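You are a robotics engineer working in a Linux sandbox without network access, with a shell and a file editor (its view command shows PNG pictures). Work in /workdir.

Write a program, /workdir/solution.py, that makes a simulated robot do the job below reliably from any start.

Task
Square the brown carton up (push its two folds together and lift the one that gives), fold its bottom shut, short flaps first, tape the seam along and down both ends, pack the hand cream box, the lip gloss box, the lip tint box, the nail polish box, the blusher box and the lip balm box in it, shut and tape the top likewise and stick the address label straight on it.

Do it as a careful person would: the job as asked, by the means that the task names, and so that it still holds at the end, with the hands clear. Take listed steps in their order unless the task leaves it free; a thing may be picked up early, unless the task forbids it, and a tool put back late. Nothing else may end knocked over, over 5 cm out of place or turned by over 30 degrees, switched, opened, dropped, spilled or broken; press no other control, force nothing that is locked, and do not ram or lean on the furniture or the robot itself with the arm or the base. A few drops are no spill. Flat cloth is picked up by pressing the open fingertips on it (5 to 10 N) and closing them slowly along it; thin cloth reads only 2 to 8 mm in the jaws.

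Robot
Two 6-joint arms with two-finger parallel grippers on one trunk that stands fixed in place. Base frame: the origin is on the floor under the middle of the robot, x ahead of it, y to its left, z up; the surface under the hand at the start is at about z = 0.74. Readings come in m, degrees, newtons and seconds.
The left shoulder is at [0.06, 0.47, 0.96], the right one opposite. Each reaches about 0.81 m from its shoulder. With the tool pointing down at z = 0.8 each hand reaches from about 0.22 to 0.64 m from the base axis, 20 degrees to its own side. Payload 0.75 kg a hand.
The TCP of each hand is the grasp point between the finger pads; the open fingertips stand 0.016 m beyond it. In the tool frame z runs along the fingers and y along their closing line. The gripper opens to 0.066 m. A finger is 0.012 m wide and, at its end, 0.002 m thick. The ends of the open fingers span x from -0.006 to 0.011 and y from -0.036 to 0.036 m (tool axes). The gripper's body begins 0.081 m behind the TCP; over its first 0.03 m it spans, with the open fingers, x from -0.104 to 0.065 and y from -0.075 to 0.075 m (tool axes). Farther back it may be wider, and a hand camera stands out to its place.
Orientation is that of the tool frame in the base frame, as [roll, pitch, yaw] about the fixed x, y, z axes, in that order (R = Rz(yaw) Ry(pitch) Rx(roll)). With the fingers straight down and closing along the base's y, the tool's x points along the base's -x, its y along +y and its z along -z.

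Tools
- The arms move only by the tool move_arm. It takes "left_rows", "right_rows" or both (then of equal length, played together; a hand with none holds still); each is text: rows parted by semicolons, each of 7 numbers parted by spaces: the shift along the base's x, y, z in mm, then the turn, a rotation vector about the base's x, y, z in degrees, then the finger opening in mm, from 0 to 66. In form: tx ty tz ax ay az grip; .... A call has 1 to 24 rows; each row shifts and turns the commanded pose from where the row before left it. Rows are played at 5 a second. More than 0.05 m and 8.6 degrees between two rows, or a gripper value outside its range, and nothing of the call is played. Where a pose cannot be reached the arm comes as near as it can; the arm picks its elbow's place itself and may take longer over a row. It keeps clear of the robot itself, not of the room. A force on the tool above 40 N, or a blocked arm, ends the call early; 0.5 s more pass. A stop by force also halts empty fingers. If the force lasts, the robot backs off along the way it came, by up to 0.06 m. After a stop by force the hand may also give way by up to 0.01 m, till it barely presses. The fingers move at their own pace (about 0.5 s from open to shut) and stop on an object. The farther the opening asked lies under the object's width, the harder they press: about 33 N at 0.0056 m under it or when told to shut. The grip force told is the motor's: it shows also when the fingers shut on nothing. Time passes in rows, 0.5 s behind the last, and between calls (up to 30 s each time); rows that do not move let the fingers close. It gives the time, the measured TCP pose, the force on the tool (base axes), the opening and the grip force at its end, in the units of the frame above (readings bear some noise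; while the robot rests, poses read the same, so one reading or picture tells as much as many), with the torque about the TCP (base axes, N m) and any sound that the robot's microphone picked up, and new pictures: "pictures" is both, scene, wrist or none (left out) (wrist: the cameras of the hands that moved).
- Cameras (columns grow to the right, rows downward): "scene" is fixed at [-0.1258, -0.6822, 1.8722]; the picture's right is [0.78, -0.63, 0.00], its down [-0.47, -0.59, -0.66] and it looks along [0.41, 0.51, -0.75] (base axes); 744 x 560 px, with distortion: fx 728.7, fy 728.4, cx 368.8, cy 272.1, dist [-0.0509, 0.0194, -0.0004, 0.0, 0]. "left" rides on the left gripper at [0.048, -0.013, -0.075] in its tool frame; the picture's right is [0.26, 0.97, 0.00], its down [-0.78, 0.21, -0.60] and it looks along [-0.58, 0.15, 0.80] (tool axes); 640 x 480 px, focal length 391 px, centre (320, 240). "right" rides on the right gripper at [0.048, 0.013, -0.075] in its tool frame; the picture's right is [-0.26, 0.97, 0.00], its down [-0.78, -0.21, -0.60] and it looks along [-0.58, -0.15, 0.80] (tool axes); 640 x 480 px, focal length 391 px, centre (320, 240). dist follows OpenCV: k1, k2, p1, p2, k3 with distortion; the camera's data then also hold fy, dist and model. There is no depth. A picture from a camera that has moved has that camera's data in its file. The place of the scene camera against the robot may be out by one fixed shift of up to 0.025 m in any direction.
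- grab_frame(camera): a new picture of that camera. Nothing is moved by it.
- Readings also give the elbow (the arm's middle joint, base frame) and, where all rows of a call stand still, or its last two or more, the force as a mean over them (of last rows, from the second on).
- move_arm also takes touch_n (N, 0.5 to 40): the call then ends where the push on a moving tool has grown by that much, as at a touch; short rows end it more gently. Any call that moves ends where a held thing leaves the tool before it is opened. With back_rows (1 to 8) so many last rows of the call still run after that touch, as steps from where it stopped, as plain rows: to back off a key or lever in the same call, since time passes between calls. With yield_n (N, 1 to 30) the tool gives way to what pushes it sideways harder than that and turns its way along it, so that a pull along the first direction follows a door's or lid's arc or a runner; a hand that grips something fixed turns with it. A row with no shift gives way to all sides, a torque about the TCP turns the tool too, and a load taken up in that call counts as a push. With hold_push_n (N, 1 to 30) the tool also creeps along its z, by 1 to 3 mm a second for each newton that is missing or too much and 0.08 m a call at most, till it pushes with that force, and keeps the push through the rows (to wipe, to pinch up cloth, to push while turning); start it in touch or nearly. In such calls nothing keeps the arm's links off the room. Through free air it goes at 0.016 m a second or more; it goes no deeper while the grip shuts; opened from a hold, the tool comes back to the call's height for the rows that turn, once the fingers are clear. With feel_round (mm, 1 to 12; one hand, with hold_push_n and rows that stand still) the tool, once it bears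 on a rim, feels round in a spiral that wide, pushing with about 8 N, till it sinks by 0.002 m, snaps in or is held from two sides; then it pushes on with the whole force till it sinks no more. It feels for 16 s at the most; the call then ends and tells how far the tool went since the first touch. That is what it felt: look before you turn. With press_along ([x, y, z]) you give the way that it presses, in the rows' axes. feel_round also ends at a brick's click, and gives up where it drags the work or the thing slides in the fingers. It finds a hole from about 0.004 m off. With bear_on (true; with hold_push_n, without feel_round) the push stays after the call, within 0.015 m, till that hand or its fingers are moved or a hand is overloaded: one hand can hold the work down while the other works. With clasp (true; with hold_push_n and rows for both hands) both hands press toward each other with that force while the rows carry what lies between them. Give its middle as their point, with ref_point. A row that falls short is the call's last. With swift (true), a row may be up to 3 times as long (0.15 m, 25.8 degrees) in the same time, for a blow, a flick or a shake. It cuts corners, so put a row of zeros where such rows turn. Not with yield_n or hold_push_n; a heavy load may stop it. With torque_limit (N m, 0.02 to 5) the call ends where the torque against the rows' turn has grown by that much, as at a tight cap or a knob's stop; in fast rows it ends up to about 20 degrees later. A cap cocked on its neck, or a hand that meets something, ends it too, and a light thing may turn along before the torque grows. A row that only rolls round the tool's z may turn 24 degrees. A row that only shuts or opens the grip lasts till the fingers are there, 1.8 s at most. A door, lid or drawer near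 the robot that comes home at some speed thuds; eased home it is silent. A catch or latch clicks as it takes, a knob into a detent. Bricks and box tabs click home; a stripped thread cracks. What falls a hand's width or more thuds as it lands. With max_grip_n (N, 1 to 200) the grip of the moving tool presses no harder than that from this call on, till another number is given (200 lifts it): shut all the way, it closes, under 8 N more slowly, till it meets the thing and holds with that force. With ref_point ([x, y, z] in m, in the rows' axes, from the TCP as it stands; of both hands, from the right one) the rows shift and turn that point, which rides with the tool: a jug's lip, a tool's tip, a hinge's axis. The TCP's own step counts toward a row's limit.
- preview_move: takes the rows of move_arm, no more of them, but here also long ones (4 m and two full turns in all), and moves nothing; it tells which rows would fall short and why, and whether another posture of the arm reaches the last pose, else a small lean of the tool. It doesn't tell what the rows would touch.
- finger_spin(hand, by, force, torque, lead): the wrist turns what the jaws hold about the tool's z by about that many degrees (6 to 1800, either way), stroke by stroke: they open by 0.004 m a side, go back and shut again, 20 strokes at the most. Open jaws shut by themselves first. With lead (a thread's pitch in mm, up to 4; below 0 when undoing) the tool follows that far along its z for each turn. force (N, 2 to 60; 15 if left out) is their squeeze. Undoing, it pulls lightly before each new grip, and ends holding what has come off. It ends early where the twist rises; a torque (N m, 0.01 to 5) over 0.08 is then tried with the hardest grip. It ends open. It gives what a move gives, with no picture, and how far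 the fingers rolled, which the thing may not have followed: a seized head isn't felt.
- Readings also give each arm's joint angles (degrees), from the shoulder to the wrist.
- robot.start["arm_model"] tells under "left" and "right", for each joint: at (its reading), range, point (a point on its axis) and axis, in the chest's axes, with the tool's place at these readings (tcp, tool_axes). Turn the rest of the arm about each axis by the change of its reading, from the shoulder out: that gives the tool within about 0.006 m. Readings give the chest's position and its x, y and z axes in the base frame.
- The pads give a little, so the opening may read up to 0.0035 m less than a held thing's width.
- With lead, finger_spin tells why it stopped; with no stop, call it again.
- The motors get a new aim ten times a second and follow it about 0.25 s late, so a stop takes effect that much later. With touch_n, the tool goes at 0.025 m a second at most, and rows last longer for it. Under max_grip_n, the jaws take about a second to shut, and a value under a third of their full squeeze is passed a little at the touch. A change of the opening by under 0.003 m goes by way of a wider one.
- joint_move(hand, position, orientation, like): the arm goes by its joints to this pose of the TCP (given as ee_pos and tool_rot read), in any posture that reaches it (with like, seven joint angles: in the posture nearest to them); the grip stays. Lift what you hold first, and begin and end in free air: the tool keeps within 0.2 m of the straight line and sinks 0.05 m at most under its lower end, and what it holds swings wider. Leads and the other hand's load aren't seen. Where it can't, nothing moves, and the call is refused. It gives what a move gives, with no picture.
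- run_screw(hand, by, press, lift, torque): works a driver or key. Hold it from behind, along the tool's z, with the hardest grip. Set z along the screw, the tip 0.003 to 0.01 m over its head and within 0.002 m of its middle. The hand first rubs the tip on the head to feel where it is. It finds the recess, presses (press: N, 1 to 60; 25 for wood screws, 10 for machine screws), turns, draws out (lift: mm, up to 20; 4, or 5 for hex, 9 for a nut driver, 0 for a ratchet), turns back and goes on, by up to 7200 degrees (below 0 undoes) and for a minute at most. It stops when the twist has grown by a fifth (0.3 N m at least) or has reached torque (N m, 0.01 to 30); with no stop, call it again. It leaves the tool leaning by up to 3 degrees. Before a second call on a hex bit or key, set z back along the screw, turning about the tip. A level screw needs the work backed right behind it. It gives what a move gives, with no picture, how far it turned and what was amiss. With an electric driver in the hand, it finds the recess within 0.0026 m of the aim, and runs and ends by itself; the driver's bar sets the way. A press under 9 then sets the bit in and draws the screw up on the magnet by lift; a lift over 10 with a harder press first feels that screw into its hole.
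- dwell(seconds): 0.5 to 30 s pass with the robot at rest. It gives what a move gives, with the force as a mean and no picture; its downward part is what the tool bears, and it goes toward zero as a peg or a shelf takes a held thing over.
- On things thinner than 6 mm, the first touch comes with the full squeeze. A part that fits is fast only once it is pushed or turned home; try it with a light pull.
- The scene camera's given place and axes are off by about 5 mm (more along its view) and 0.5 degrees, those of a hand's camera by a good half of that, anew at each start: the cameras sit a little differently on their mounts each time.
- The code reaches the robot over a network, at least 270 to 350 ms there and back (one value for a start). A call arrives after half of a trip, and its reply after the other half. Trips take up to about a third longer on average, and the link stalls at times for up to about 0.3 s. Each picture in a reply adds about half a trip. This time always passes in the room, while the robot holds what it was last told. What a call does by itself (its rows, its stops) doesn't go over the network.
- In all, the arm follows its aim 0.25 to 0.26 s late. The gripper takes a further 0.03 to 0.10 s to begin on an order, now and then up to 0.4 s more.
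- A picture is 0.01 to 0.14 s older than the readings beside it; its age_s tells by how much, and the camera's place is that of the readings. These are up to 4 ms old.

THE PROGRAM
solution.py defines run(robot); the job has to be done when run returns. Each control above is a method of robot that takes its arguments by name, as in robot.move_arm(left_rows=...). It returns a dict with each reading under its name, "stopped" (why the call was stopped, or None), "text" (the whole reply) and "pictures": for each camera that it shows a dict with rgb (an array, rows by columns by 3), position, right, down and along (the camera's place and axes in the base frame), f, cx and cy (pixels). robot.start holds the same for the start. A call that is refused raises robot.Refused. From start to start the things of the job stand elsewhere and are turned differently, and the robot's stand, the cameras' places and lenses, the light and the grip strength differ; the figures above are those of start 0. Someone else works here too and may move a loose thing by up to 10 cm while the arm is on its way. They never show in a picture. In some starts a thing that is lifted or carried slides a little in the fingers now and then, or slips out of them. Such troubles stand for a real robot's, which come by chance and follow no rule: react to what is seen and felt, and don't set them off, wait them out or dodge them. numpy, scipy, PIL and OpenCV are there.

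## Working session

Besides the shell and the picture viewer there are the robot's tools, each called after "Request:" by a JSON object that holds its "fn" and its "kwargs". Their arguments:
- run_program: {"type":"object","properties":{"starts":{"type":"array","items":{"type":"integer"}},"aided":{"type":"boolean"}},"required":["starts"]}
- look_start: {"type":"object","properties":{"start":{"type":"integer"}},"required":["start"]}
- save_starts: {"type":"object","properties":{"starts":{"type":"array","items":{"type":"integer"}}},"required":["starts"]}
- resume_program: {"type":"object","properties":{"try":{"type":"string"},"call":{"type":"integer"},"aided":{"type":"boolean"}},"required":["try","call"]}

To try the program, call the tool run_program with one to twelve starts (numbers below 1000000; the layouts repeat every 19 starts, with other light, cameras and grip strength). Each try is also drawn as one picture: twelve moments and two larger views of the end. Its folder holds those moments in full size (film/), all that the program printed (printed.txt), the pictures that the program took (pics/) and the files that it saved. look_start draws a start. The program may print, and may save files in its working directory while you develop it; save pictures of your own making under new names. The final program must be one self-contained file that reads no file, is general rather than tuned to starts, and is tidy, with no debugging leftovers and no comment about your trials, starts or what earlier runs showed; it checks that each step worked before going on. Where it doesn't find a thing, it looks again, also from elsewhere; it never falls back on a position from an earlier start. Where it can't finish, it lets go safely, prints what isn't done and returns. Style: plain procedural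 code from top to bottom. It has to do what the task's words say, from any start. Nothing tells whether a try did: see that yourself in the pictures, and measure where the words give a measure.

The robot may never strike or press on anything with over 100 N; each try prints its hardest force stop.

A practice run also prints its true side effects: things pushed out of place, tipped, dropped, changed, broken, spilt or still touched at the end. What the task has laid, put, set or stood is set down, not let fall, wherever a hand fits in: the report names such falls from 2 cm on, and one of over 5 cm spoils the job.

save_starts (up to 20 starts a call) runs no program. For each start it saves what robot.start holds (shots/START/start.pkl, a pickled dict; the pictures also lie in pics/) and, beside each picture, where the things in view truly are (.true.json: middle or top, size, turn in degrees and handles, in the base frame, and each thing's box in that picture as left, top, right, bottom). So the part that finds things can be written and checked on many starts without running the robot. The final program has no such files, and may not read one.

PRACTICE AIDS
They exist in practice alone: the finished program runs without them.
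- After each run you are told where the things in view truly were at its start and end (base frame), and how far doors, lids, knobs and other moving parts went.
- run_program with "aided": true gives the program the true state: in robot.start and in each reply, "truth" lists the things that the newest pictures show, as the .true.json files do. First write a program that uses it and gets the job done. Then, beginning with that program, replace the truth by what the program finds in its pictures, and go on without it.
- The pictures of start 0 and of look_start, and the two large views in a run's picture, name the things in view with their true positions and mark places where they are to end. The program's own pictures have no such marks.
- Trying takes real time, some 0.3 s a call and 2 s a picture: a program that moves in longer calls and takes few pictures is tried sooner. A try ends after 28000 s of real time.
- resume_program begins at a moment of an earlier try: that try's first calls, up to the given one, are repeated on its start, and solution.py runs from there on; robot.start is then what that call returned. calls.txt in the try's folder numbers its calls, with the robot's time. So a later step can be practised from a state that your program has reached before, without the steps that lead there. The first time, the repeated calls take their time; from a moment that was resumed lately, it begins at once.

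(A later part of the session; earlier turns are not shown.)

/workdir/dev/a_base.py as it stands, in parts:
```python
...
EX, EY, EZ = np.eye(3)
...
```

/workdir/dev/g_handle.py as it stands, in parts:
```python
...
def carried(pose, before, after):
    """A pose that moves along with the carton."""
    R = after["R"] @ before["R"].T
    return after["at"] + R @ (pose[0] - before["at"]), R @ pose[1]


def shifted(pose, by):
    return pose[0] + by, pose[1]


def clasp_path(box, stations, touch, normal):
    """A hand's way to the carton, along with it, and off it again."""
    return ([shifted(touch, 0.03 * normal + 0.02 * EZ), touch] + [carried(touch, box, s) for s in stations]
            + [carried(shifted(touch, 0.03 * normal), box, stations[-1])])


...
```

```bash
cd /workdir/dev; cat b_vision.py e_survey.py
```

```text
# ---------------------------------------------------------------- cameras

CAMERA_AT = {h: vec(0.0483, -0.0128 * SIDE[h], -0.075) for h in HANDS}
CAMERA_AXES = {h: tool(vec(-0.577, 0.153 * SIDE[h], 0.802), x=vec(0.256 * SIDE[h], 0.967, 0)) for h in HANDS}
FINGER_CORNERS = np.array([[0.008, -0.0337, TIP], [0.008, 0.0337, TIP]])


def shot_of(name, reply):
    """A picture with what is needed to tell later where its camera truly was."""
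    picture = reply["pictures"][name]
    u, _, v = np.linalg.svd(np.column_stack([picture[k] for k in ("right", "down", "along")]))
    rgb = np.asarray(picture["rgb"])
    logs = np.log(cv2.GaussianBlur(rgb.astype(np.float32), (0, 0), 0.9) + 2)
    shot = {"name": name, "rgb": rgb, "at": np.array(picture["position"], float), "axes": u @ v,
            "f": vec(picture["f"], picture.get("fy", picture["f"])), "centre": vec(picture["cx"], picture["cy"]),
            "dist": np.array(picture.get("dist", np.zeros(5)), float), "light": logs.mean(2),
            "red": logs[..., 0] - 1.3 * logs[..., 1] + 0.3 * logs[..., 2], "warm": logs[..., 0] - logs[..., 2],
            "q": {h: read_joints(h, reply) for h in HANDS}, "width": {h: reply[h + "_width"] for h in HANDS}}
    return shot


def snap(name):
    last = S["reply"]
    return shot_of(name, last if name in (last.get("pictures") or {}) else call("grab_frame", camera=name))


def camera(shot, offset=None, mount=None):
    """The true place and axes of a picture's camera, with its lens."""
    name = shot["name"]
    mount = S["mount"][name] if mount is None else mount
    if name == "scene":
        at, axes = shot["at"] + mount[:3], turn(mount[3:]) @ shot["axes"]
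    else:
        p0, R0 = fk(name, shot["q"][name])
        p1, R1 = fk(name, shot["q"][name] + (S["offset"][name] if offset is None else offset))
        at = p1 + R1 @ (R0.T @ (shot["at"] - p0) + mount[:3])
        axes = R1 @ turn(mount[3:]) @ R0.T @ shot["axes"]
    return {"at": at, "axes": axes, "f": shot["f"], "centre": shot["centre"], "dist": shot["dist"]}


def project(cam, points):
    d = (np.asarray(points) - cam["at"]) @ cam["axes"]
    xy = d[..., :2] / np.maximum(d[..., 2:], 1e-3)
    r2 = np.minimum((xy ** 2).sum(-1, keepdims=True), 1.5)
    return cam["centre"] + cam["f"] * xy * (1 + cam["dist"][0] * r2 + cam["dist"][1] * r2 ** 2)


def on_level(cam, pixels, z):
    """Where the rays through these pixels meet the level plane at height z."""
    xy = (np.asarray(pixels, float) - cam["centre"]) / cam["f"]
    xy = xy / (1 + cam["dist"][0] * (xy ** 2).sum(-1, keepdims=True))
    rays = np.concatenate([xy, np.ones_like(xy[..., :1])], -1) @ cam["axes"].T
    return cam["at"] + rays * (z - cam["at"][2]) / rays[..., 2:]


def sample(image, pixels, outside=np.nan):
    return map_coordinates(image, [pixels[..., 1], pixels[..., 0]], order=1, cval=outside, output=np.float32)


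def view_pose(hand, eye, target, roll=0.0):
    """Tool pose that has the camera at eye and the target in the clear part of its picture."""
    along = unit(target - eye)
    outward = heading(bearing(eye - SHOULDER[hand]) + roll)
    R = tool(along, y=outward + 0.5 * EZ) @ turn(-0.13 * EX) @ CAMERA_AXES[hand].T
    return eye - R @ CAMERA_AT[hand], R


def dark_mask(shot):
    """Pixels that show the robot, the floor or other large dark and colourless things."""
    if "dark" not in shot:
        level = np.percentile(shot["light"], 85)
        dark = (shot["light"] < level - 1.5) | ((shot["light"] < level - 0.75) & (shot["warm"] < 0.33))
        size = 5 if shot["name"] == "scene" else 11
        dark = cv2.morphologyEx(dark.astype(np.uint8), cv2.MORPH_OPEN, np.ones((size, size)))
        shot["dark"] = cv2.dilate(dark, np.ones((5, 5))).astype(np.float32)
    return shot["dark"]


def least_squares(residuals, x, sigma, x0=None, steps=4):
    """Gauss-Newton with a Cauchy loss on the residuals and a normal prior around x0."""
    x0 = x.copy() if x0 is None else x0
    free = np.nonzero(sigma > 0)[0]
    for _ in range(steps):
        r = residuals(x)
        J = np.column_stack([(residuals(x + np.eye(len(x))[k] * 1e-5) - r) / 1e-5 for k in free])
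        w = 1 / (1 + r ** 2)
        H = J.T @ (J * w[:, None]) + np.diag(sigma[free] ** -2.0)
        x = x.copy()
        x[free] -= np.linalg.solve(H, J.T @ (w * r) + (x - x0)[free] / sigma[free] ** 2)
    return x


# ---------------------------------------------------------------- the carton as twelve boards

LONG, SHORT, DEEP, FLAP, BOARD = 0.2, 0.14, 0.096, 0.072, 0.003
FLAT = rad(2.4)


def boards(p, R, shear, flaps):
    """Centres, axes and half sizes of the four walls, the bottom flaps and the top flaps.

    p is the middle of the inner face of the front wall. In R, x runs along that wall to the
    fold that gives, y from bottom to top and z into the carton. Each four go front, right,
    back, left; a flap's angle is 0 in line with its wall and 90 degrees when shut."""
    up = vec(np.cos(shear), 0, np.sin(shear))
    corner = [-LONG / 2 * EX, LONG / 2 * EX, LONG / 2 * EX + SHORT * up, -LONG / 2 * EX + SHORT * up]
    centres, axes, halves = np.zeros((12, 3)), np.zeros((12, 3, 3)), np.zeros((12, 3))
    for k, along in enumerate((EX, up, -EX, -up)):
        inward = vec(-along[2], 0, along[0])
        length, hinge = ((LONG, DEEP / 2), (SHORT, DEEP / 2 - 0.0035))[k % 2]
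        centres[k] = corner[k] + along * length / 2 - inward * BOARD / 2
        axes[k], halves[k] = (along, EY, inward), (length / 2, DEEP / 2, BOARD / 2)
        for n, end in ((k + 4, -EY), (k + 8, EY)):
            c, s = np.cos(flaps[n - 4]), np.sin(flaps[n - 4])
            out = end * c + inward * s
            centres[n] = centres[k] + end * hinge + out * FLAP / 2
            axes[n], halves[n] = (along, out, inward * c - end * s), (length / 2 - BOARD, FLAP / 2, BOARD / 2)
    return p + centres @ R.T, axes @ R.T, halves


def flat_carton(x, y, yaw):
    return boards(vec(x, y, TABLE + BOARD), rot_z(yaw), FLAT, np.zeros(8))


def first_hit(boxes, eye, points):
    """How far along the way from eye to each point (1 is the point) a box is first met."""
    centres, axes, halves = boxes
    start = np.einsum("bij,bj->bi", axes, eye - centres)[:, None]
    way = (points - eye) @ axes.transpose(0, 2, 1) + 1e-12
    a, b = (-halves[:, None] - start) / way, (halves[:, None] - start) / way
    enter, leave = np.minimum(a, b).max(2), np.maximum(a, b).min(2)
    return np.where((enter < leave) & (leave > 0), enter, np.inf).min(0)


def edge_samples(halves, spacing):
    """Points on the edges of boxes, in each box's own axes: box, point, direction."""
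    rows = []
    for k, half in enumerate(halves):
        for i in range(3):
            count = int(2 * half[i] / spacing)
            for a in (-1, 1):
                for b in (-1, 1):
                    for t in (np.arange(count) + 0.5) / max(count, 1) * 2 - 1:
                        rows.append([k, *np.roll([t, a, b], i) * half, i])
    rows = np.array(rows)
    return rows[:, 0].astype(int), rows[:, 1:4], rows[:, 4].astype(int)


def on_boxes(boxes, index, local):
    return boxes[0][index] + np.einsum("ni,nij->nj", local, boxes[1][index])


def outline(boxes, cam, spacing=0.009):
    """Edge points that lie on the boxes' outline in a picture, with the outward normals there."""
    index, local, axis = edge_samples(boxes[2], spacing)
    points = on_boxes(boxes, index, local)
    out = np.cross(points - cam["at"], boxes[1][index, axis])
    out /= norm(out, axis=1)[:, None] + 1e-12
    free = [np.isinf(first_hit(boxes, cam["at"], points + out * d)) for d in (2e-4, -2e-4)]
    out[free[1]] *= -1
    keep = (free[0] ^ free[1]) & np.isinf(first_hit(boxes, cam["at"], points + out * 0.004))
    keep &= (points - cam["at"]) @ cam["axes"][:, 2] > 0.03
    return index[keep], local[keep], points[keep], boxes[1][index, axis][keep], out[keep]


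def profiles(images, cam, points, along, out, reach):
    """Pixels of edge points, unit normals there, and each image sampled along those normals."""
    pixels = project(cam, points)
    t = project(cam, points + along * 1e-4) - pixels
    t /= norm(t, axis=1)[:, None] + 1e-12
    n = t[:, ::-1] * (1, -1)
    n *= np.where(((project(cam, points + out * 1e-4) - pixels) * n).sum(1) < 0, -1, 1)[:, None]
    steps = np.arange(-reach - 3, reach + 4)
    grid = (pixels[:, None, None] + n[:, None, None] * steps[None, :, None, None]
            + t[:, None, None] * np.array([-3, -1, 1, 3])[None, None, :, None])
    return pixels, n, [sample(image, grid).mean(2) for image in images]


def peaks(score):
    """Sub-pixel place (from the middle) and height of the highest value in each row."""
    score = np.nan_to_num(score)
    rows, k = np.arange(len(score)), np.clip(score.argmax(1), 1, score.shape[1] - 2)
    a, b, c = score[rows, k - 1], score[rows, k], score[rows, k + 1]
    return k + np.clip((a - c) / np.minimum(2 * (a - 2 * b + c), -1e-9), -0.5, 0.5) - score.shape[1] // 2, b


def fall(values):
    """How much the values drop across each place of their rows, three places in from the ends."""
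    return (values[:, 1:-5] + values[:, 2:-4] - values[:, 4:-2] - values[:, 5:-1]) / 2


def flat_matches(shot, cam, boxes, reach):
    """Points of the flat carton's outline and slits, and the lines in the picture they lie on."""
    index, local, points, along, out = outline(boxes, cam)
    own = np.nanmedian(sample(shot["red"], project(cam, on_boxes(boxes, index, local * 0.5))))
    red = np.clip(shot["red"], own - 0.05, own + 0.015)
    pixels, n, (red, dark) = profiles((red, dark_mask(shot)), cam, points, along, out, reach)
    shift, height = peaks(fall(red) * (dark[:, :-6] + dark[:, 6:] == 0))
    good = height > 0.009
    slit_index = np.repeat([6, 10], 10)
    slit_local = np.tile(np.linspace([0.1, -0.028, 0], [0.1, 0.028, 0], 10), (2, 1))
    axes = boxes[1][slit_index]
    slit_pixels, m, (light,) = profiles((shot["light"],), cam, on_boxes(boxes, slit_index, slit_local),
                                        axes[:, 1], axes[:, 0], reach + 2)
    slit_shift, depth = peaks(np.minimum(light[:, :-10], light[:, 10:]) - light[:, 5:-5])
    deep = depth > 0.12
    normals = np.vstack([n[good], m[deep]])
    found = np.vstack([(pixels + n * shift[:, None])[good], (slit_pixels + m * slit_shift[:, None])[deep]])
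    return (np.concatenate([index[good], slit_index[deep]]), np.vstack([local[good], slit_local[deep]]),
            normals, (found * normals).sum(1))


def misfit(cam, boxes, match):
    index, local, normals, offsets = match
    return (project(cam, on_boxes(boxes, index, local)) * normals).sum(1) - offsets


# ---------------------------------------------------------------- finding the flat carton, calibrating

def table_map(shot, cam, z, cell=0.004):
    """Grid of points over the table, and their pixels in a picture."""
    x, y = np.meshgrid(np.arange(0.08, 0.84, cell), np.arange(-0.5, 0.56, cell), indexing="ij")
    points = np.stack([x, y, np.full_like(x, z)], -1)
    pixels = project(cam, points)
    pixels[(points - cam["at"]) @ cam["axes"][:, 2] < 0.03] = -9
    return points, pixels


def search_flat(shot, cam, near=None):
    """Best place (x, y, yaw) of the flat carton in one picture, and how well it fits."""
    points, pixels = table_map(shot, cam, TABLE + 0.009)
    red, warm, light = (sample(shot[k], pixels) for k in ("red", "warm", "light"))
    seen = sample(dark_mask(shot), pixels, 1.0) == 0
    brown = seen & (np.nan_to_num(warm) > 0.6 * np.nanmedian(warm[seen]))
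    level = np.median(red[brown])
    red = np.where(seen, np.clip(red, level - 0.06, level + 0.06), np.nan)
    steps = [np.nan_to_num(np.clip(np.roll(red, -1, k) - np.roll(red, 1, k), -0.03, 0.03)) / 0.03 for k in (0, 1)]
    inner = cv2.erode(brown.astype(np.uint8), np.ones((3, 3))) > 0
    groove = cv2.morphologyEx(np.nan_to_num(light), cv2.MORPH_BLACKHAT, np.ones((5, 5))) * inner
    layers = [cv2.GaussianBlur(v.astype(np.float32), (0, 0), 1.2)
              for v in (*steps, np.clip(groove / 0.3, 0, 1), seen & ~brown)]
    u, v = np.meshgrid(*[np.arange(-56, 57) * 0.004] * 2, indexing="ij")
    best = (-np.inf, None)
    for yaw in rad(np.arange(0, 360, 3)) if near is None else near[2] + rad(np.arange(-9, 10, 1.5)):
        a, b = u * np.cos(yaw) + v * np.sin(yaw), v * np.cos(yaw) - u * np.sin(yaw)
        inside = np.clip(np.minimum(0.168 - abs(a), 0.119 - abs(b)) / 0.004 + 0.5, 0, 1)
        slit = np.clip(1 - abs(a + 0.03) / 0.004, 0, 1) * (abs(b) > 0.048) * (abs(b) < 0.116)
        kernels = (*np.gradient(inside), 2 * slit, -0.1 * inside)
        score = sum(cv2.filter2D(m, -1, k.astype(np.float32), borderType=cv2.BORDER_CONSTANT)
                    for m, k in zip(layers, kernels))
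        if near is not None:
            score -= 999 * (norm(points - vec(*near[:2], TABLE) - 0.07 * heading(near[2]), axis=-1) > 0.06)
        k = np.unravel_index(score.argmax(), score.shape)
        if score[k] > best[0]:
            best = (score[k], vec(*(points[k] - 0.07 * heading(yaw))[:2], wrap(yaw)))
    return best[1], best[0]


def match_flat_alone(shot, near):
    """Match the flat carton in one picture whose camera may be a few degrees off."""
    cam = camera(shot)
    boxes = flat_carton(*search_flat(shot, cam, near)[0])
    x, middle = np.zeros(6), boxes[0].mean(0)

    def shifted(x):
        return dict(cam, at=middle + turn(x[3:]) @ (cam["at"] - middle) + x[:3], axes=turn(x[3:]) @ cam["axes"])

    for reach in (12, 8, 5, 3):
        match = flat_matches(shot, shifted(x), boxes, reach)
        x = least_squares(lambda x: misfit(shifted(x), boxes, match) / (reach / 4), x,
                          vec(0.006, 0.006, 0.006, 0.03, 0.03, 0.03), np.zeros(6), 2)
    return match


def finger_corners(hand, shots):
    """Pixels of the two open fingertips' upper corners; the fingers are dark in all pictures."""
    light = np.max([s["light"] for s in shots], 0)
    cam, (p, R) = camera(shots[0]), fk(hand, shots[0]["q"][hand] + S["offset"][hand])
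    corners = []
    for guess, side in zip(project(cam, p + FINGER_CORNERS @ R.T).astype(int), (1, -1)):
        patch = np.exp(light[guess[1] - 40:guess[1] + 40, guess[0] - 40:guess[0] + 40])
        rows, columns = np.nonzero(patch < np.mean(np.percentile(patch, [5, 60])))
        k = np.argmax(columns * side * (1.0 if side == SIDE[hand] else 0.3) - rows)
        corners.append(guess - 40 + (columns[k], rows[k]))
    return np.array(corners, float)


def calibrate(shots, place):
    """Joint offsets, camera mounts and the flat carton's place, from several pictures of it."""
    matches = [match_flat_alone(s, place) for s in shots]
    own = {h: [s for s in shots if s["name"] == h] for h in HANDS}
    corners = {h: finger_corners(h, own[h]) for h in HANDS}
    arm = [*rad([1.3, 0.4, 0.4, 2.8, 1.5, 2.8]), *[0.003] * 3, *[0.005] * 3]
    sigma = vec(*arm, *arm, *[0.015] * 3, *[0.009] * 3, 1, 1, 1)
    x0 = vec(*np.zeros(30), *place)

    def parts(x):
        return {"left": (x[:6], x[6:12]), "right": (x[12:18], x[18:24]), "scene": (None, x[24:30])}

    def residuals(x, scale):
        boxes, part = flat_carton(*x[30:]), parts(x)
        r = [misfit(camera(s, *part[s["name"]]), boxes, m) / scale for s, m in zip(shots, matches)]
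        for h in HANDS:
            p, R = fk(h, own[h][0]["q"][h] + part[h][0])
            seen = project(camera(own[h][0], *part[h]), p + FINGER_CORNERS @ R.T)
            r.append(np.tile((seen - corners[h]).ravel() / (2 * scale), 12))
        return np.concatenate(r)

    x = x0
    for scale in (20, 8, 3):
        x = least_squares(lambda x: residuals(x, scale), x, sigma, x0, 2)
    for reach in (5, 3):
        matches = [flat_matches(s, camera(s, *parts(x)[s["name"]]), flat_carton(*x[30:]), reach) for s in shots]
        x = least_squares(lambda x: residuals(x, 1.5), x, sigma, x0, 2)
    fits = [np.sum(abs(misfit(camera(s, *parts(x)[s["name"]]), flat_carton(*x[30:]), m)) < 1.5)
            for s, m in zip(shots, matches)]
    return parts(x), x[30:], fits


# ---------------------------------------------------------------- first look

def hand_points(p, R):
    """A few points on the outside of the gripper and its cameras."""
    local = [(0, 0.036, TIP), (0, -0.036, TIP), (0.065, 0, -0.08), (-0.104, 0, -0.085), (-0.1, 0, -0.125),
             (0.025, 0.075, -0.08), (0.025, -0.075, -0.08), (-0.025, 0.075, -0.08), (-0.025, -0.075, -0.08)]
    return p + np.array(local) @ R.T


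def clear_above(hand, q0, q1, floor):
    """Whether the gripper keeps above a height, and off the card, on a way by the joints."""
    points = np.vstack([hand_points(*fk(hand, q0 + (q1 - q0) * t)) for t in np.linspace(0, 1, 12)])
    return points[:, 2].min() > floor and np.all(points[:, 0] < 0.60 + 0.4 * np.minimum(points[:, 2] - TABLE, 0.3))


def view_posture(hand, eye, target, roll, near, floor=0.87):
    """A posture that looks at the target from eye, or from a place nearer to the shoulder."""
    for back in np.arange(0, 0.21, 0.03):
        place = eye - back * heading(bearing(eye - SHOULDER[hand]))
        for share in (1, 0.6, 0.2):
            q = ik(hand, *view_pose(hand, place, target, roll * share))
            if q is not None and q[4] > 0.3 and abs(q[3]) < 1.5 and q[2] > 0.65 and clear_above(hand, q, q, floor):
                return q
    return None


def survey():
    """Find the flat carton and calibrate both arms and all cameras on it."""
    for h in HANDS:
        if not jump(h, parked(h)):
            raise Unfinished("the %s arm does not move" % h)
    scene = snap("scene")
    place, _ = search_flat(scene, camera(scene))
    middle = vec(*place[:2], TABLE) + 0.07 * heading(place[2])
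    shots = [scene]
    for h, other in (HANDS, HANDS[::-1]):
        s = SIDE[h]
        views = (((-0.04, 0.22 * s, 0.29), 0), ((0.02, 0.12 * s, 0.28), -70 * s), ((-0.08, 0.10 * s, 0.27), 20 * s),
                 ((-0.16, 0.02 * s, 0.28), 90 * s), ((-0.19, 0.12 * s, 0.25), 0))
        for shift, roll in views:
            q = view_posture(h, middle + shift, middle, rad(roll), S["q"][h])
            if q is not None and clear_above(h, S["q"][h], q, 0.85):
                swing({h: [q]}, rest=2, pictures="wrist")
                shots.append(snap(h))
        swing({h: [parked(h)]})
    parts, place, fits = calibrate(shots, place)
    for name, (offset, mount) in parts.items():
        S["mount"][name] = mount
        if name in HANDS:
            S["offset"][name] = offset
            S["q"][name] = S["q"][name] + offset
    S["flat"] = place
    print("carton at", place, deg(place[2]), fits)
```

```bash
cd /workdir/dev; cat i_tape.py j_pack.py y_dev.py; for f in x27.py x25.py x26.py mock.py mk.sh last.sh; do echo "#### $f"; cat $f; done
```

```text
# ---------------------------------------------------------------- the tape gun

# In the gun's axes: x from the handle to the roller, z from the side plate to the roll.
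ROLLER, ROLL, HANDLE = vec(0.1415, -0.0505, 0), vec(0.037, 0.0085, 0), vec(-0.040, -0.017, 0)
ROLLER_RADIUS, GUN_WEIGHT = 0.012, 4.5
GUN_BALLS = np.array([[*ROLLER[:2], 0.012, 0.02], [*ROLLER[:2], -0.012, 0.02], [*ROLL, 0.06], [0.105, -0.03, 0, 0.03],
                      [-0.14, -0.017, 0, 0.022], [-0.1, -0.017, 0, 0.022]])


def gun_hold(pitch):
    """The tool's pose in the gun's axes, when the gun has swung down between the fingertips by an angle."""
    R = tool(vec(np.sin(pitch), 0, -np.cos(pitch)), x=EX)
    return tip_pose(HANDLE - 0.012 * EZ, R, (0.003, 0, TIP - 0.003))


def hold_gun(hold):
    S["hold"] = hold
    S["held"]["right"] = np.column_stack([(GUN_BALLS[:, :3] - hold[0]) @ hold[1], GUN_BALLS[:, 3]])


def gun_way(at, axes):
    """The right hand's way from the gun's handle up to where the gun hangs beside the carton."""
    hold, up = gun_hold(rad(8)), vec(0.38, -0.26, 1.06)
    grasp = at + axes @ hold[0], axes @ hold[1]
    return ([grasp, shifted(grasp, 0.06 * EZ + 0.01 * axes[:, 0]), shifted(grasp, 0.15 * EZ + 0.04 * axes[:, 0]),
             (up, grasp[1])] + [(up, tool(-EZ, x=heading(rad(a)))) for a in (-60, -140)])


def take_gun():
    """Lift the gun by its handle; its head swings down until the handle rests on the gripper."""
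    way = gun_way(*S["gun"])
    enter({"right": [shifted(way[0], 0.09 * EZ)]}, {"right": 0.05})
    move({"right": way[:1]}, 0.06, rest=1)
    set_grip("right", 0)
    S["push"]["right"] = GUN_WEIGHT * EZ
    move({"right": way[1:3]}, 0.06)
    hold_gun(gun_hold(rad(50)))
    move({"right": way[3:]}, 0.12)


def put_gun_back():
    """Set the gun's head down first, and lower the handle until it lies on its side."""
    way = gun_way(*S["gun"])
    move({"right": way[:1:-1]}, 0.12, rest=1)
    trim("right")
    pics('scene')
    move({"right": way[1:2]}, 0.05); pics('scene'); truth_hold(); sh('right')
    relax()
    move({"right": way[:1]}, 0.04, rest=1); pics('scene'); truth_hold(); sh('right')
    set_grip("right", 0.05)
    S["held"]["right"] = np.zeros((0, 4))
    move({"right": [shifted(way[0], 0.09 * EZ)]}, 0.08)


def gun_pose(roller, seam, lean, hold=None):
    """The tool's pose for a place of the roller, with the handle leaning along the way it is drawn."""
    hold = hold or S["hold"]
    x, y = -EZ * np.cos(lean) - seam * np.sin(lean), EZ * np.sin(lean) - seam * np.cos(lean)
    axes = np.column_stack([x, y, np.cross(x, y)])
    return roller + axes @ (hold[0] - ROLLER), axes @ hold[1]


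def lid(box):
    """The middle of the shut flaps' upper face, the direction of the seam, and the one across it to the far side."""
    seam = long_axis(box)
    return box["at"] + EZ * (DEEP + BOARD) / 2, seam, np.cross(seam, EZ)


def straddle(box, along, lean):
    """The left hand's way down on both long flaps, one finger on each."""
    top, seam, _ = lid(box)
    R = tool(-EZ * np.cos(lean) - seam * np.sin(lean), x=seam)
    return [tip_pose(top + seam * along + EZ * up, R, (0.008, 0, TIP)) for up in (0.075, 0.03, 0.0)]


def beside_seam(box):
    """The left hand's way down on the far flap alone, leaning away from the gun's way."""
    top, seam, far = lid(box)
    R = tool(-EZ * np.cos(rad(50)) - unit(far + 0.1 * seam) * np.sin(rad(50)), x=0.3 * seam - far)
    point = top + 0.06 * far + 0.02 * seam
    return [tip_pose(point + by, R, (-0.002, 0, TIP)) for by in (0.035 * EZ + 0.05 * seam + 0.02 * far, 0.02 * EZ, 0)]


def roll(along, up, lean, forward=0.0, down=0.0, speed=0.03, **options):
    """Take the roller to a place by the seam, pushing as told. Returns how far it is off, along and up."""
    top, seam, _ = lid(S["box"])
    S["push"]["right"] = forward * seam + (GUN_WEIGHT - down) * EZ
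    if not move({"right": [gun_pose(top + seam * along + EZ * up, seam, rad(lean))]}, speed, **options):
        raise Unfinished("the tape gun was held up")
    (p, R), (p0, R0) = where("right"), aim("right")
    arm = (ROLLER - S["hold"][0]) @ S["hold"][1]
    miss = p + R @ arm - p0 - R0 @ arm
    say('roll %.3f %.3f %d'%(along,up,lean),'#%d'%N[0],'miss',(1000*vec(miss@seam,miss@np.cross(seam,EZ),miss[2])).round(1),'w',width('right')); truth_hold()
    return miss @ seam, miss[2]


# ---------------------------------------------------------------- packing

# Size (width, length, height), place along the carton, height of what it lies on, lean of the hand there.
# The tall boxes lie near the middle, where the short flaps can be pushed down past them.
GOODS = {"hand cream box": (vec(0.038, 0.110, 0.034), 0.029, 0.0, 0),
         "lip gloss box": (vec(0.026, 0.110, 0.026), -0.081, 0.0, 22),
         "lip tint box": (vec(0.028, 0.100, 0.028), -0.048, 0.0, 8),
         "nail polish box": (vec(0.034, 0.078, 0.034), -0.012, 0.0, 0),
         "blusher box": (vec(0.054, 0.060, 0.024), 0.002, 0.033, 0),
         "lip balm box": (vec(0.026, 0.078, 0.026), 0.078, 0.0, 20)}
FLOOR = TABLE + 0.0065


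def packing_path(name, at, yaw, tilt, flip):
    """The left hand's way down to a box on the tray, up again, and down to its place in the carton."""
    size, along, under, lean = GOODS[name]
    box, length = S["box"], flip * heading(yaw) * np.sign(np.cos(yaw) + 0.6 * np.sin(-yaw))
    seam = long_axis(box)
    across = flip * np.cross(seam, EZ)
    down = -EZ * np.cos(tilt) + flip * length * np.sin(tilt)
    grasp = tip_pose(at + EZ * (size[2] / 2 - 0.015), tool(down, x=-length))
    edge = box["at"] * (1, 1, 0) + seam * (along - np.sign(along) * size[0] / 2) + EZ * (FLOOR + under + 0.005)
    slant = turn(np.cross(EZ, -seam) * np.sign(along) * rad(lean))
    middle = edge + slant @ (seam * np.sign(along) * size[0] / 2 + EZ * size[2] / 2)
    R = slant @ rot_z(wrap(bearing(across) - bearing(length)))
    put = middle + R @ (grasp[0] - at), R @ grasp[1]
    over = shifted(put, -0.06 * put[1][:, 2])
    return ([shifted(grasp, -0.07 * down), grasp, shifted(grasp, 0.07 * EZ)],
            [shifted(over, (0.95 - over[0][2]) * EZ), over, put])


def pack(name):
    size = GOODS[name][0]
    at, yaw = S["goods"][name]
    opening = min(0.066, size[0] + 0.022)
    options = [packing_path(name, at, yaw, rad(tilt), flip) for tilt in (0, 7, 14, 21) for flip in (1, -1)]
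    merits = [min(merit({"left": path}) for path in pair) for pair in options]; say(name,np.round(merits,3))
    pick, put = next((pair for pair, m in zip(options, merits) if m > 0.006), options[int(np.argmax(merits))])
    enter({"left": pick}, {"left": opening})
    move({"left": pick[1:2]}, 0.06, rest=1)
    set_grip("left", 0); sh('left')
    del S["things"][name]
    move({"left": pick[2:]}, 0.08)
    S["held"]["left"] = np.array([[x, 0, 0.018, 0.024] for x in (-0.035, 0, 0.035)])
    enter({"left": put})
    move({"left": put[1:2]}, 0.08)
    move({"left": put[2:]}, 0.04, rest=1); sh('left'); tg(name)
    set_grip("left", min(0.066, size[0] + 0.008))
    S["held"]["left"] = np.zeros((0, 4))
    move({"left": put[1::-1]}, 0.08); tg(name); truth_box()

# ================= dev harness
import pickle, json, os, time, glob, traceback
np.set_printoptions(precision=4, suppress=True, linewidth=220)
LOG=[]; N=[0]
_call=call
def call(name, **a):
    r=_call(name, **a); N[0]+=1
    LOG.append(dict(n=N[0],name=name,args=a,r={k:v for k,v in r.items() if k!='pictures'},pics={c:{k:v for k,v in p.items() if k!='rgb'} for c,p in (r.get('pictures') or {}).items()},
        q=dict(S['q']),command=dict(S['command']),drag=dict(S['drag']),offset=dict(S['offset']),mount=dict(S['mount']),S=pickle.dumps({k:v for k,v in S.items() if k not in('robot','reply')})))
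    for c,p in (r.get('pictures') or {}).items(): cv2.imwrite('p%03d_%s.png'%(N[0],c),np.ascontiguousarray(p['rgb'][...,::-1]))
    odd=[l for l in r['text'].split('\n') if not l.startswith(('left_','right_','time_s','chest','taken','stops so far','left joints','right joints','pictures')) and l.strip()]
    if odd: say('[%d]'%N[0],' | '.join(odd)[:260])
    return r
OUT=[]
def say(*a):
    with open('out.txt','a') as f: f.write(' '.join(str(v) for v in a)+'\n')
print=say
def ckpt(name):
    st={k:v for k,v in S.items() if k not in('robot','reply')}
    pickle.dump((N[0],st),open('ck_%s.pkl'%name,'wb')); say('CKPT',name,'call',N[0],'t',S['reply']['time_s'])
def load(robot,path):
    n,st=pickle.load(open(path,'rb')); S.clear(); S.update(st); S['robot']=robot; S['reply']=robot.start; N[0]=n; S.setdefault('push',{h:np.zeros(3) for h in HANDS})
def T(name):
    for t in S['reply'].get('truth') or []:
        if t['name']==name: return t
SEEN={}
def tr(tag=''):
    o=[]
    for t in S['reply'].get('truth') or []:
        n=t['name']
        if n=='brown carton': o.insert(0,'carton %s yaw %s tilt %s'%(t['centre'],t['yaw'],t['tilt']))
        elif 'now' in t: o.append(''.join(w[0] if w not in('back','bottom') else w[:2] for w in n.split()[2:])+'=%.0f'%t['now'])
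    say('   T',tag,'#%d'%N[0],' '.join(o[:1]+sorted(o[1:])))
def sh(h,tag=''):
    p,R=where(h); a=aim(h)
    say(tag,'#%d'%N[0],h[0],'t',S['reply']['time_s'],'p',p.round(3),'err',((p-a[0])*1000).round(1),deg(turn_of(R@a[1].T)).round(1),'F',S['reply'][h+'_ft_force'],S['reply'][h+'_torque'],'w',width(h))
def wall():
    for n in('right','left'):
        w=T('brown carton %s wall'%n)
        if w: return w['now']
    w=T('brown carton back wall'); return 180-w['now'] if w else None
def pics(*cs):
    for c in cs: call('grab_frame',camera=c)
def watchdog():
    import threading
    def watch():
        n,t=N[0],time.process_time()
        while True:
            time.sleep(2)
            if N[0]!=n: n,t=N[0],time.process_time()
            if time.process_time()-t>150 or N[0]>2500: say('WATCHDOG'); pickle.dump(LOG,open('log.pkl','wb')); os._exit(3)
    threading.Thread(target=watch,daemon=True).start()
def run(robot):
    watchdog()
    try:
        if robot.start['time_s']==0: begin(robot)
        else:
            d=glob.glob('/workdir/runs/%s*'%RESUME[0])[0]
            if isinstance(RESUME[1],str): load(robot,d+'/ck_%s.pkl'%RESUME[1])
            else:
                e=[e for e in pickle.load(open(d+'/log.pkl','rb')) if e['n']==RESUME[1]][0]
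                S.clear(); S.update(pickle.loads(e['S'])); S['robot']=robot; S['reply']={**e['r'],**robot.start}; N[0]=e['n']
                if e['r']['stopped']: take_stop(HANDS)
        S.setdefault('unsure',set(HANDS)); S.setdefault('things',{}); S.setdefault('held',{h:np.zeros((0,4)) for h in HANDS})
        main()
    except Exception: say(traceback.format_exc())
    finally:
        try: ckpt('end')
        finally: pickle.dump(LOG,open('log.pkl','wb'))
def tg(*names):
    for n in names:
        t=T(n); say('   ',n,t and {k:v for k,v in t.items() if k not in('name','box','size')})
def extra():
    known=('hand cream','lip ','nail','blusher','address','brown carton','label feeder','white','red tape gun')
    for t in S['reply'].get('truth') or []:
        if not t['name'].startswith(known): say('   X',{k:v for k,v in t.items() if k!='box'})
def gs(tag=''):
    t=T('red tape gun'); h='right'; p,R=where(h); a=aim(h); c=T('brown carton')
    say(tag,'#%d'%N[0],'err',((p-a[0])*1000).round(1),deg(turn_of(R@a[1].T)).round(1),'F',S['reply'][h+'_ft_force'],'w',width(h),'gun',t and (t['centre'],t['yaw'],t['tilt']),'cart',c and (c['centre'],c['yaw'],c['tilt'])); extra()
NAMES=['front','right','back','left']
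def truth_box(off=(0.005,0.003,0)):
    """carton state from the truth of the newest pictures"""
    old=S.get('tbox') or dict(shear=np.pi/2,flaps=np.zeros(8))
    fl=old['flaps'].copy(); w=wall(); shear=rad(w) if w else old['shear']
    items=[(0,T('brown carton'))]+[(k,T('brown carton %s wall'%NAMES[k])) for k in (1,2,3)]
    for e,end in enumerate(('bottom','top')):
        for k in range(4):
            t=T('brown carton %s %s flap'%(NAMES[k],end)); items.append((4+4*e+k,t))
            if t: fl[4*e+k]=rad(t['now'])
    b=dict(at=np.zeros(3),R=np.eye(3),shear=shear,flaps=fl); C,A,H=box_boards(b)
    P=[];Q=[]
    for k,t in items:
        if t:
            P.append(C[k]); Q.append(t['centre'])
            if k>=4: P.append(C[k]-A[k,1]*FLAP/2); Q.append(t['pivot'])
    P=np.array(P);Q=np.array(Q); R=Rotation.align_vectors(Q-Q.mean(0),P-P.mean(0))[0].as_matrix()
    b['R']=R; b['at']=Q.mean(0)-R@P.mean(0)+off; S['tbox']=b
    say('   box',b['at'].round(3),'X',R[:,0].round(2),'Y',R[:,1].round(2),'shear %.0f'%deg(shear),'flaps',deg(fl).round(),'rms %.1f'%(1000*np.sqrt(((P@R.T+b['at']-off-Q)**2).sum(1).mean())))
    return b
def level(b):
    """snap the pose to rest on the table"""
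    R=b['R']; k=np.abs(R[2]).argmax(); v=R[:,k]*np.sign(R[2,k]); a=np.cross(v,EZ)
    return dict(b,R=turn(a)@R)

def truth_things():
    for t in json.load(open('/workdir/dev/things11.json')):
        S['things'][t['name']]=block(vec(*t['centre'])+(0.005,0.003,0),rad(t['yaw']),np.array(t['size'])/2)
def why(paths,leave_out=('carton',),opening=None):
    boxes=surroundings(leave_out)
    for h,path in paths.items():
        for pose in path:
            q=solve(h,*pose)
            say('  why',h,pose[0].round(3),'z',pose[1][:,2].round(2),None if q is None else (deg(q).round().astype(int),'gap %.3f'%gap_to_boxes(balls_of(h,q,fingers=False),boxes)))
_best_of=best_of
def best_of(candidates,enough=0.02,**o):
    candidates=list(candidates)
    try: return _best_of(candidates,enough,**o)
    except Unfinished:
        for c in candidates[:int(os.environ.get('WHY',2))]: say('cand'); why(c,o.get('leave_out',()))
        raise
_way_to=way_to
def way_to(hand,goal,beside,opening,**o):
    t=time.process_time(); w=_way_to(hand,goal,beside,opening,**o)
    if w is None or time.process_time()-t>1:
        g=lambda q:'%s box %.3f arm %.3f'%(deg(q).round().astype(int),gap_to_boxes(balls_of(hand,q,opening),surroundings()),gap_between(balls_of(hand,q,opening),beside))
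        say('  way',hand,'NONE' if w is None else len(w),'%.1fs'%(time.process_time()-t),g(S['q'][hand]),'->',g(goal))
    return w
def truth_hold(apply=False):
    t=T('red tape gun')
    if not t or 'handles' not in t: say('   no gun truth'); return
    p,R=where('right'); off=vec(0.005,0.003,0); c=vec(*t['centre'])+off; d=vec(*t['centre'])-t['handles'][0]
    Rg=Rotation.align_vectors([d/0.095,R[:,1]*np.sign(gun_hold(0)[1][1,1])],[vec(0.0935,0.0173,0)/0.095,EY],weights=[1,0.05])[0].as_matrix()
    hold=Rg.T@(p-c),Rg.T@R; z=hold[1][:,2]
    say('   hold gamma %.0f'%deg(np.arctan2(z[0],-z[2])),'tip',((hold[0]+hold[1]@vec(0.003,0,TIP-0.003))*1000).round(),'twist %.0f'%deg(hold[1][0,1]),'roller',(c+Rg@ROLLER).round(3),'tilt',t['tilt'])
    if apply and 'MOCK' not in globals(): hold_gun(hold)
def sync_box():
    b=level(truth_box())
    if 'MOCK' not in globals(): S['box']=b
def gg(tag=''):
    h='right'; p,R=where(h); a=aim(h); top,seam,far=lid(S['box']); t=T('brown carton inside')
    e=(p-a[0])*1000
    say(tag,'#%d'%N[0],'err s/f/z',np.round([e@seam,e@far,e[2]],1),deg(turn_of(R@a[1].T)).round(1),'F',np.round([np.dot(S['reply'][h+'_ft_force'],v) for v in(seam,far,EZ)],1),'w',width(h)); extra()
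#### x27.py
RESUME=('038_start11',213)
def main():
    truth_things(); S['things'].pop('white tool tray',0); sync_box()
    tumble(vec(0.39,0.04,0)); pics('scene'); sync_box()
    stand_up(vec(0.39,0.04,0),rad(90)); pics('scene'); sync_box(); ckpt('upright')
    spread_flaps(); park('left','right'); pics('scene'); sync_box(); ckpt('spread')
    S['goods']={t['name']:(vec(*t['centre'])+(0.005,0.003,0),rad(t['yaw']+90)) for t in json.load(open('/workdir/dev/things11.json')) if t['name'] in GOODS}
    for n in GOODS: pack(n)
    look('left',S['box']['at']+vec(-0.03,0.05,0.25),S['box']['at']); sync_box(); ckpt('packed')
    fold_short_flaps(); sync_box(); fold_long_flaps(); sync_box()
#### x25.py
RESUME=('033_start11',149)
def main():
    truth_hold(True); box=S['box']; top,seam,far=lid(box); end=OUTER[0]+ROLLER_RADIUS
    up=-roll(-end-0.02,-0.05,-3,rest=1)[1]
    s=-end
    for f in (3,8,8): s=min(s+roll(s,-0.05+up,-3,f,rest=2)[0],-end+0.028)
    roll(s,-0.025+up,-3,8); roll(s,-0.003+up,-3,8); truth_box()
    s=-end+roll(-end,0.0+up,-3,2,rest=1)[0]
    roll(s,0.024+up,0); roll(s+end-0.08,0.024+up,0); pics('left')
    h=0.012; h+=roll(s+end-0.08,h,0,0,10,rest=1)[1]
    roll(-0.03,h,10,0,10)
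    S['push']['left']=np.zeros(3); way=beside_seam(box)
    move({'left':[shifted(aim('left'),0.03*EZ+0.02*seam)]},0.08,pictures='both')
    move({'left':way[:2]},0.08,grip={'left':0})
    S['push']['left']=-16*EZ
    move({'left':way[2:]},0.04,rest=2)
    roll(0.04,h,25,0,10); roll(0.09,h,50,0,10); roll(0.112,h,60,0,10)
    roll(end,-0.002,60,0,2)
    s=end
    for f in (4,8,8): s=max(s+roll(s,-0.002,60,-f,rest=1)[0],end-0.028)
    roll(s,-0.025,60,-8); roll(s,-0.05,60,-8); truth_box()
    roll(s,-0.05,46,-6); roll(s,-0.05,36,-6)
    roll(0.15,-0.05,36); roll(0.15,0.04,25)
    S['push']['left']=np.zeros(3)
    p,R=aim('left'); move({'left':[(p+0.06*EZ-0.04*R[:,2],R)]}); park('left')
    move({'right':[gun_pose(top-seam*0.0-far*0.15+EZ*0.06,seam,0.1)]},0.12)
    look('left',top+seam*0.22+0.10*EZ+0.08*far,top+seam*0.1-0.04*EZ)
    look('left',top-seam*0.16+0.12*EZ+0.2*far,top-seam*0.1-0.04*EZ); pics('scene'); truth_box()
#### x26.py
RESUME=('038_start11',204)
def lt():
    t=T('address label'); top,seam,far=lid(S['box'])
    if t: d=vec(*t['centre'])+(0.005,0.003,0)-top; say('   label #%d'%N[0],'s/f/h',np.round([d@seam,d@far,d[2]],3),t['yaw'],t['tilt'],t['foot_top_z'],'w',width('right'))
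def main():
    truth_things(); park('left'); box=S['box']; top,seam,far=lid(box)
    c=vec(0.441+0.005,-0.398+0.003,0.82); h=heading(rad(6))
    def pinch(point,h,beta,psi=rad(-40)):
        t=np.cos(beta)*h-np.sin(beta)*EZ; y=np.sin(beta)*h+np.cos(beta)*EZ
        return tip_pose(point,tool(t*np.cos(psi)+np.cross(EZ,h)*np.sin(psi),y=f*y))
    mid=top-0.015*far; f=1
    g=pinch(c-h*0.038,h,rad(40))
    P=[shifted(g,-0.04*h+0.03*EZ),shifted(g,-0.035*h),g,shifted(g,-0.02*h+0.02*EZ),shifted(g,-0.04*h+0.12*EZ),
          pinch(mid-0.019*seam+0.13*EZ,seam,rad(25)),pinch(mid-0.019*seam+0.1*EZ,seam,rad(25)),pinch(mid-0.019*seam+0.06*EZ,seam,rad(25)),pinch(mid-0.029*seam+0.035*EZ,seam,rad(25)),pinch(mid-0.036*seam+0.012*EZ,seam,rad(25))]
    why({'right':P})
    enter({'right':P},{'right':0.03})
    move({'right':P[1:2]},0.05,rest=1); trim('right')
    move({'right':P[2:3]},0.04,rest=1)
    set_grip('right',0)
    move({'right':P[3:5]},0.04)
    t=np.cos(0.9)*h-np.sin(0.9)*EZ; S['held']['right']=np.array([[*((t*d+np.cross(EZ,h)*w)@g[1]+(0,0,TIP)),0.022] for d in (0.02,0.075) for w in (-0.02,0.02)])
    enter({'right':P[5:]}); move({'right':P[6:7]},0.1,rest=2)
    way=[shifted(p,-0.015*far) for p in straddle(box,0.04,rad(35))]
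    enter({'left':[shifted(way[0],0.05*seam)]},{'left':0.05},pictures='both'); lt()
    for p in P[7:]: move({'right':[p]},0.03,rest=1); pics('left'); lt()
    move({'left':way[:2]},0.06); S['push']['left']=-8*EZ
    move({'left':way[2:]},0.04,rest=2,pictures='both'); lt()
    set_grip('right',0.012); lt()
    move({'right':[shifted(P[-1],-0.04*seam+0.008*EZ),shifted(P[-1],-0.09*seam+0.04*EZ)]},0.03,rest=1); pics('left','scene'); lt()
    for s in (0.012,-0.016,-0.045):
        relax(); move({'left':[shifted(way[2],0.015*EZ+(s-0.03)*seam)]},0.06); S['push']['left']=-8*EZ
        move({'left':[shifted(way[2],(s-0.04)*seam)]},0.04,rest=2); lt()
    relax(); move({'left':way[:1]},0.06,pictures='both'); lt()
#### mock.py
"""kinematic mock: python3 mock.py <start> [ckpt.pkl]  runs ../solution.py in /tmp/mock"""
import sys,os,pickle,json,numpy as np,runpy,shutil
from scipy.spatial.transform import Rotation as Rot
os.makedirs('/tmp/mock',exist_ok=True); os.chdir('/tmp/mock')
if os.path.exists('out.txt'): os.remove('out.txt')
G={}; exec(compile(open('/workdir/solution.py').read(),'/workdir/solution.py','exec'),G)
import glob
RES=G.get('RESUME') if len(sys.argv)<2 else None
if RES:
    d=glob.glob('/workdir/runs/%s*'%RES[0])[0]; sys.argv.append(str(int(d.split('start')[-1])%19))
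st=pickle.load(open(f'/workdir/shots/{sys.argv[1]}/start.pkl','rb'))
class Refused(Exception): pass
class Mock:
    Refused=Refused
    def __init__(s):
        s.start=st; s.cmd={h:G['read_pose'](h,st) for h in G['HANDS']}; s.q={h:G['read_joints'](h,st) for h in G['HANDS']}; s.t=0; s.w={h:0.066 for h in s.q}
        s.truth=json.load(open(f'/workdir/shots/{sys.argv[1]}/pics/000_scene.true.json'))['things']; s.trace=[]
    def rep(s,pics=()):
        r={'stopped':None,'text':'','time_s':round(s.t,1),'truth':s.truth,'pictures':{c:st['pictures'][c] for c in pics}}
        for h in s.q:
            q=s.q[h]+G['sag'](h,s.q[h])-G['FRICTION']*G['S']['drag'][h]; p,R=G['fk'](h,q)
            r[h+'_ee_pos']=list(p); r[h+'_tool_rot']=list(Rot.from_matrix(R).as_euler('xyz',degrees=True)); r[h+'_joint angles']=list(np.insert(np.degrees(q*G['JOINT_SIGN'][h]),2,0))
            r[h+'_width']=s.w[h]; r[h+'_ft_force']=[0,0,0]; r[h+'_torque']=[0,0,0]; r[h+'_grip_force']=0
        return r
    def move_arm(s,pictures=None,**a):
        hs=[h for h in s.q if h+'_rows' in a]; rows={h:[np.array(x.split(),float) for x in a[h+'_rows'].split(';')] for h in hs}
        assert len({len(v) for v in rows.values()})==1 and len(rows[hs[0]])<=24
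        for k in range(len(rows[hs[0]])):
            for h in hs:
                v=rows[h][k]; assert 0<=v[6]<=66.001
                p,R=s.cmd[h]; s.cmd[h]=(p+v[:3]/1000,Rot.from_rotvec(v[3:6],degrees=True).as_matrix()@R); s.w[h]=v[6]/1000
                q=G['ik'](h,*s.cmd[h],slack=0.15)
                if q is None: G['say']('MOCK unreachable',h,s.cmd[h][0])
                else: s.q[h]=q
            s.t+=0.2; s.trace.append((G['N'][0]+1,dict(s.q),dict(s.w)))
        s.t+=0.9
        return s.rep({None:(),'scene':('scene',),'wrist':hs,'both':hs+['scene']}[pictures])
    def joint_move(s,hand,position,orientation,like):
        s.cmd[hand]=(np.array(position),Rot.from_euler('xyz',orientation,degrees=True).as_matrix()); s.q[hand]=G['solve'](hand,*s.cmd[hand]); s.t+=2.5
        return s.rep()
    def grab_frame(s,camera): return {'text':'','stopped':None,'pictures':{camera:st['pictures'][camera]},'truth':s.truth}
    def dwell(s,seconds): s.t+=seconds; return s.rep()
m=Mock(); G['MOCK']=True
if RES:
    if isinstance(RES[1],str): ck=pickle.load(open(d+'/ck_%s.pkl'%RES[1],'rb'))[1]
    else:
        e=[e for e in pickle.load(open(d+'/log.pkl','rb')) if e['n']==RES[1]][0]; ck=pickle.loads(e['S']); m.truth=e['r'].get('truth') or m.truth
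    m.w=dict(ck['grip']); m.cmd=dict(ck['command']); m.q={h:G['solve'](h,*m.cmd[h]) for h in m.q}; m.t=1
    G['S'].update(ck); m.start=m.rep()
else:
    t=[t for t in m.truth if t['name']=='brown carton'][0]; pl=np.array([*t['centre'][:2],np.radians(t['yaw'])])
    G['calibrate']=lambda shots,place:({},pl,[])
    G['search_flat']=lambda *a:(pl,100)
G['run'](m); pickle.dump(m.trace,open('trace.pkl','wb'))
print(''.join(l for l in open('out.txt') if not l.startswith(('   T',' #'))))
#### mk.sh
#!/bin/bash
cd /workdir/dev; cat [a-m]_*.py y_dev.py $1 > ../solution.py; python3 -c "import ast;ast.parse(open('/workdir/solution.py').read())"
#### last.sh
#!/bin/bash
# print out.txt of the newest run and make a montage of its pictures: last.sh cols scale [glob]
d=$(ls -d /workdir/runs/* | tail -1); echo $d; cat $d/out.txt; python3 /workdir/dev/mont.py ${1:-3} ${2:-0.7} $(ls $d/${3:-p[0-9]*}.png)
```

```bash
cd /workdir/dev; python3 - <<'E'
s=open('g_handle.py').read()
s=s.replace("""            + [carried(shifted(touch, 0.03 * normal), box, stations[-1])])""","""            + [shifted(carried(shifted(touch, 0.02 * normal), box, stations[-1]), 0.02 * EZ)])""")
open('g_handle.py','w').write(s)
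E
./mk.sh x27.py; timeout 100 python3 mock.py | tail -60 | cut -c1-220
```

```text
   box [0.403 0.038 0.859] X [ 0.03 -1.    0.  ] Y [ 0. -0. -1.] shear 87 flaps [90. 91. 90. 90.  1.  0.  0. -0.] rms 0.7
   box [0.403 0.038 0.859] X [ 0.03 -1.    0.  ] Y [ 0. -0. -1.] shear 87 flaps [90. 91. 90. 90.  1.  0.  0. -0.] rms 0.7
   box [0.403 0.038 0.859] X [ 0.03 -1.    0.  ] Y [ 0. -0. -1.] shear 87 flaps [90. 91. 90. 90.  1.  0.  0. -0.] rms 0.7
   box [0.403 0.038 0.859] X [ 0.03 -1.    0.  ] Y [ 0. -0. -1.] shear 87 flaps [90. 91. 90. 90.  1.  0.  0. -0.] rms 0.7
   box [0.403 0.038 0.859] X [ 0.03 -1.    0.  ] Y [ 0. -0. -1.] shear 87 flaps [90. 91. 90. 90.  1.  0.  0. -0.] rms 0.7
   box [0.403 0.038 0.859] X [ 0.03 -1.    0.  ] Y [ 0. -0. -1.] shear 87 flaps [90. 91. 90. 90.  1.  0.  0. -0.] rms 0.7
   box [0.403 0.038 0.859] X [ 0.03 -1.    0.  ] Y [ 0. -0. -1.] shear 87 flaps [90. 91. 90. 90.  1.  0.  0. -0.] rms 0.7
   box [0.403 0.038 0.859] X [ 0.03 -1.    0.  ] Y [ 0. -0. -1.] shear 87 flaps [90. 91. 90. 90.  1.  0.  0. -0.] rms 0.7
cand
  why left [0.238 0.067 0.884] z [ 0.94 -0.34 -0.  ] (array([-92,  37, 122, 107,  84, 110]), 'gap -0.026')
  why left [0.28  0.052 0.884] z [ 0.94 -0.34 -0.  ] (array([-85,  38, 118, 113,  80, 111]), 'gap -0.026')
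  why left [0.293 0.052 0.91 ] z [ 0.93 -0.34 -0.15] (array([-82,  29, 120, 110,  68, 117]), 'gap 0.015')
  why left [0.343 0.052 0.956] z [ 0.76 -0.34 -0.55] (array([-69,  14, 111,  79,  37, 151]), 'gap 0.114')
  why left [0.404 0.052 0.957] z [ 0.43 -0.34 -0.84] (array([ -54,   19,   91,   13,   39, -147]), 'gap 0.189')
  why left [0.461 0.052 0.915] z [-0.   -0.34 -0.94] (array([ -41,   40,   60,  -16,   68, -127]), 'gap 0.174')
  why left [0.461 0.052 0.897] z [-0.   -0.34 -0.94] (array([ -41,   40,   62,  -17,   65, -126]), 'gap 0.168')
  why left [0.461 0.067 0.939] z [-0.   -0.34 -0.94] (array([ -40,   36,   61,  -16,   70, -126]), 'gap 0.182')
cand
  why left [0.236 0.061 0.884] z [ 0.94 -0.34 -0.  ] (array([-92,  37, 121, 107,  83, -69]), 'gap -0.026')
  why left [0.278 0.046 0.884] z [ 0.94 -0.34 -0.  ] (array([-85,  39, 117, 113,  80, -68]), 'gap -0.026')
  why left [0.29  0.046 0.911] z [ 0.93 -0.34 -0.15] (array([-83,  29, 119, 109,  68, -62]), 'gap 0.015')
  why left [0.341 0.046 0.957] z [ 0.76 -0.34 -0.55] (array([-70,  14, 110,  78,  38, -28]), 'gap 0.115')
  why left [0.403 0.046 0.959] z [ 0.43 -0.34 -0.84] (array([-54,  19,  90,  13,  40,  33]), 'gap 0.190')
  why left [0.461 0.046 0.917] z [-0.   -0.34 -0.94] (array([-42,  40,  58, -16,  68,  53]), 'gap 0.175')
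  why left [0.461 0.046 0.899] z [-0.   -0.34 -0.94] (array([-42,  41,  60, -16,  66,  54]), 'gap 0.168')
  why left [0.461 0.061 0.941] z [-0.   -0.34 -0.94] (array([-40,  37,  60, -16,  71,  53]), 'gap 0.183')
Traceback (most recent call last):
  File "/workdir/solution.py", line 1339, in run
    main()
    ~~~~^^
  File "/workdir/solution.py", line 1421, in main
    stand_up(vec(0.39,0.04,0),rad(90)); pics('scene'); sync_box(); ckpt('upright')
    ~~~~~~~~^^^^^^^^^^^^^^^^^^^^^^^^^^
  File "/workdir/solution.py", line 1026, in stand_up
    paths = best_of(candidates, leave_out=("carton",))
  File "/workdir/solution.py", line 1391, in best_of
    try: return _best_of(candidates,enough,**o)
                ~~~~~~~~^^^^^^^^^^^^^^^^^^^^^^^
  File "/workdir/solution.py", line 734, in best_of
    raise Unfinished("the hands have no room for their next move")
Unfinished: the hands have no room for their next move

CKPT end call 223 t 16.9
```

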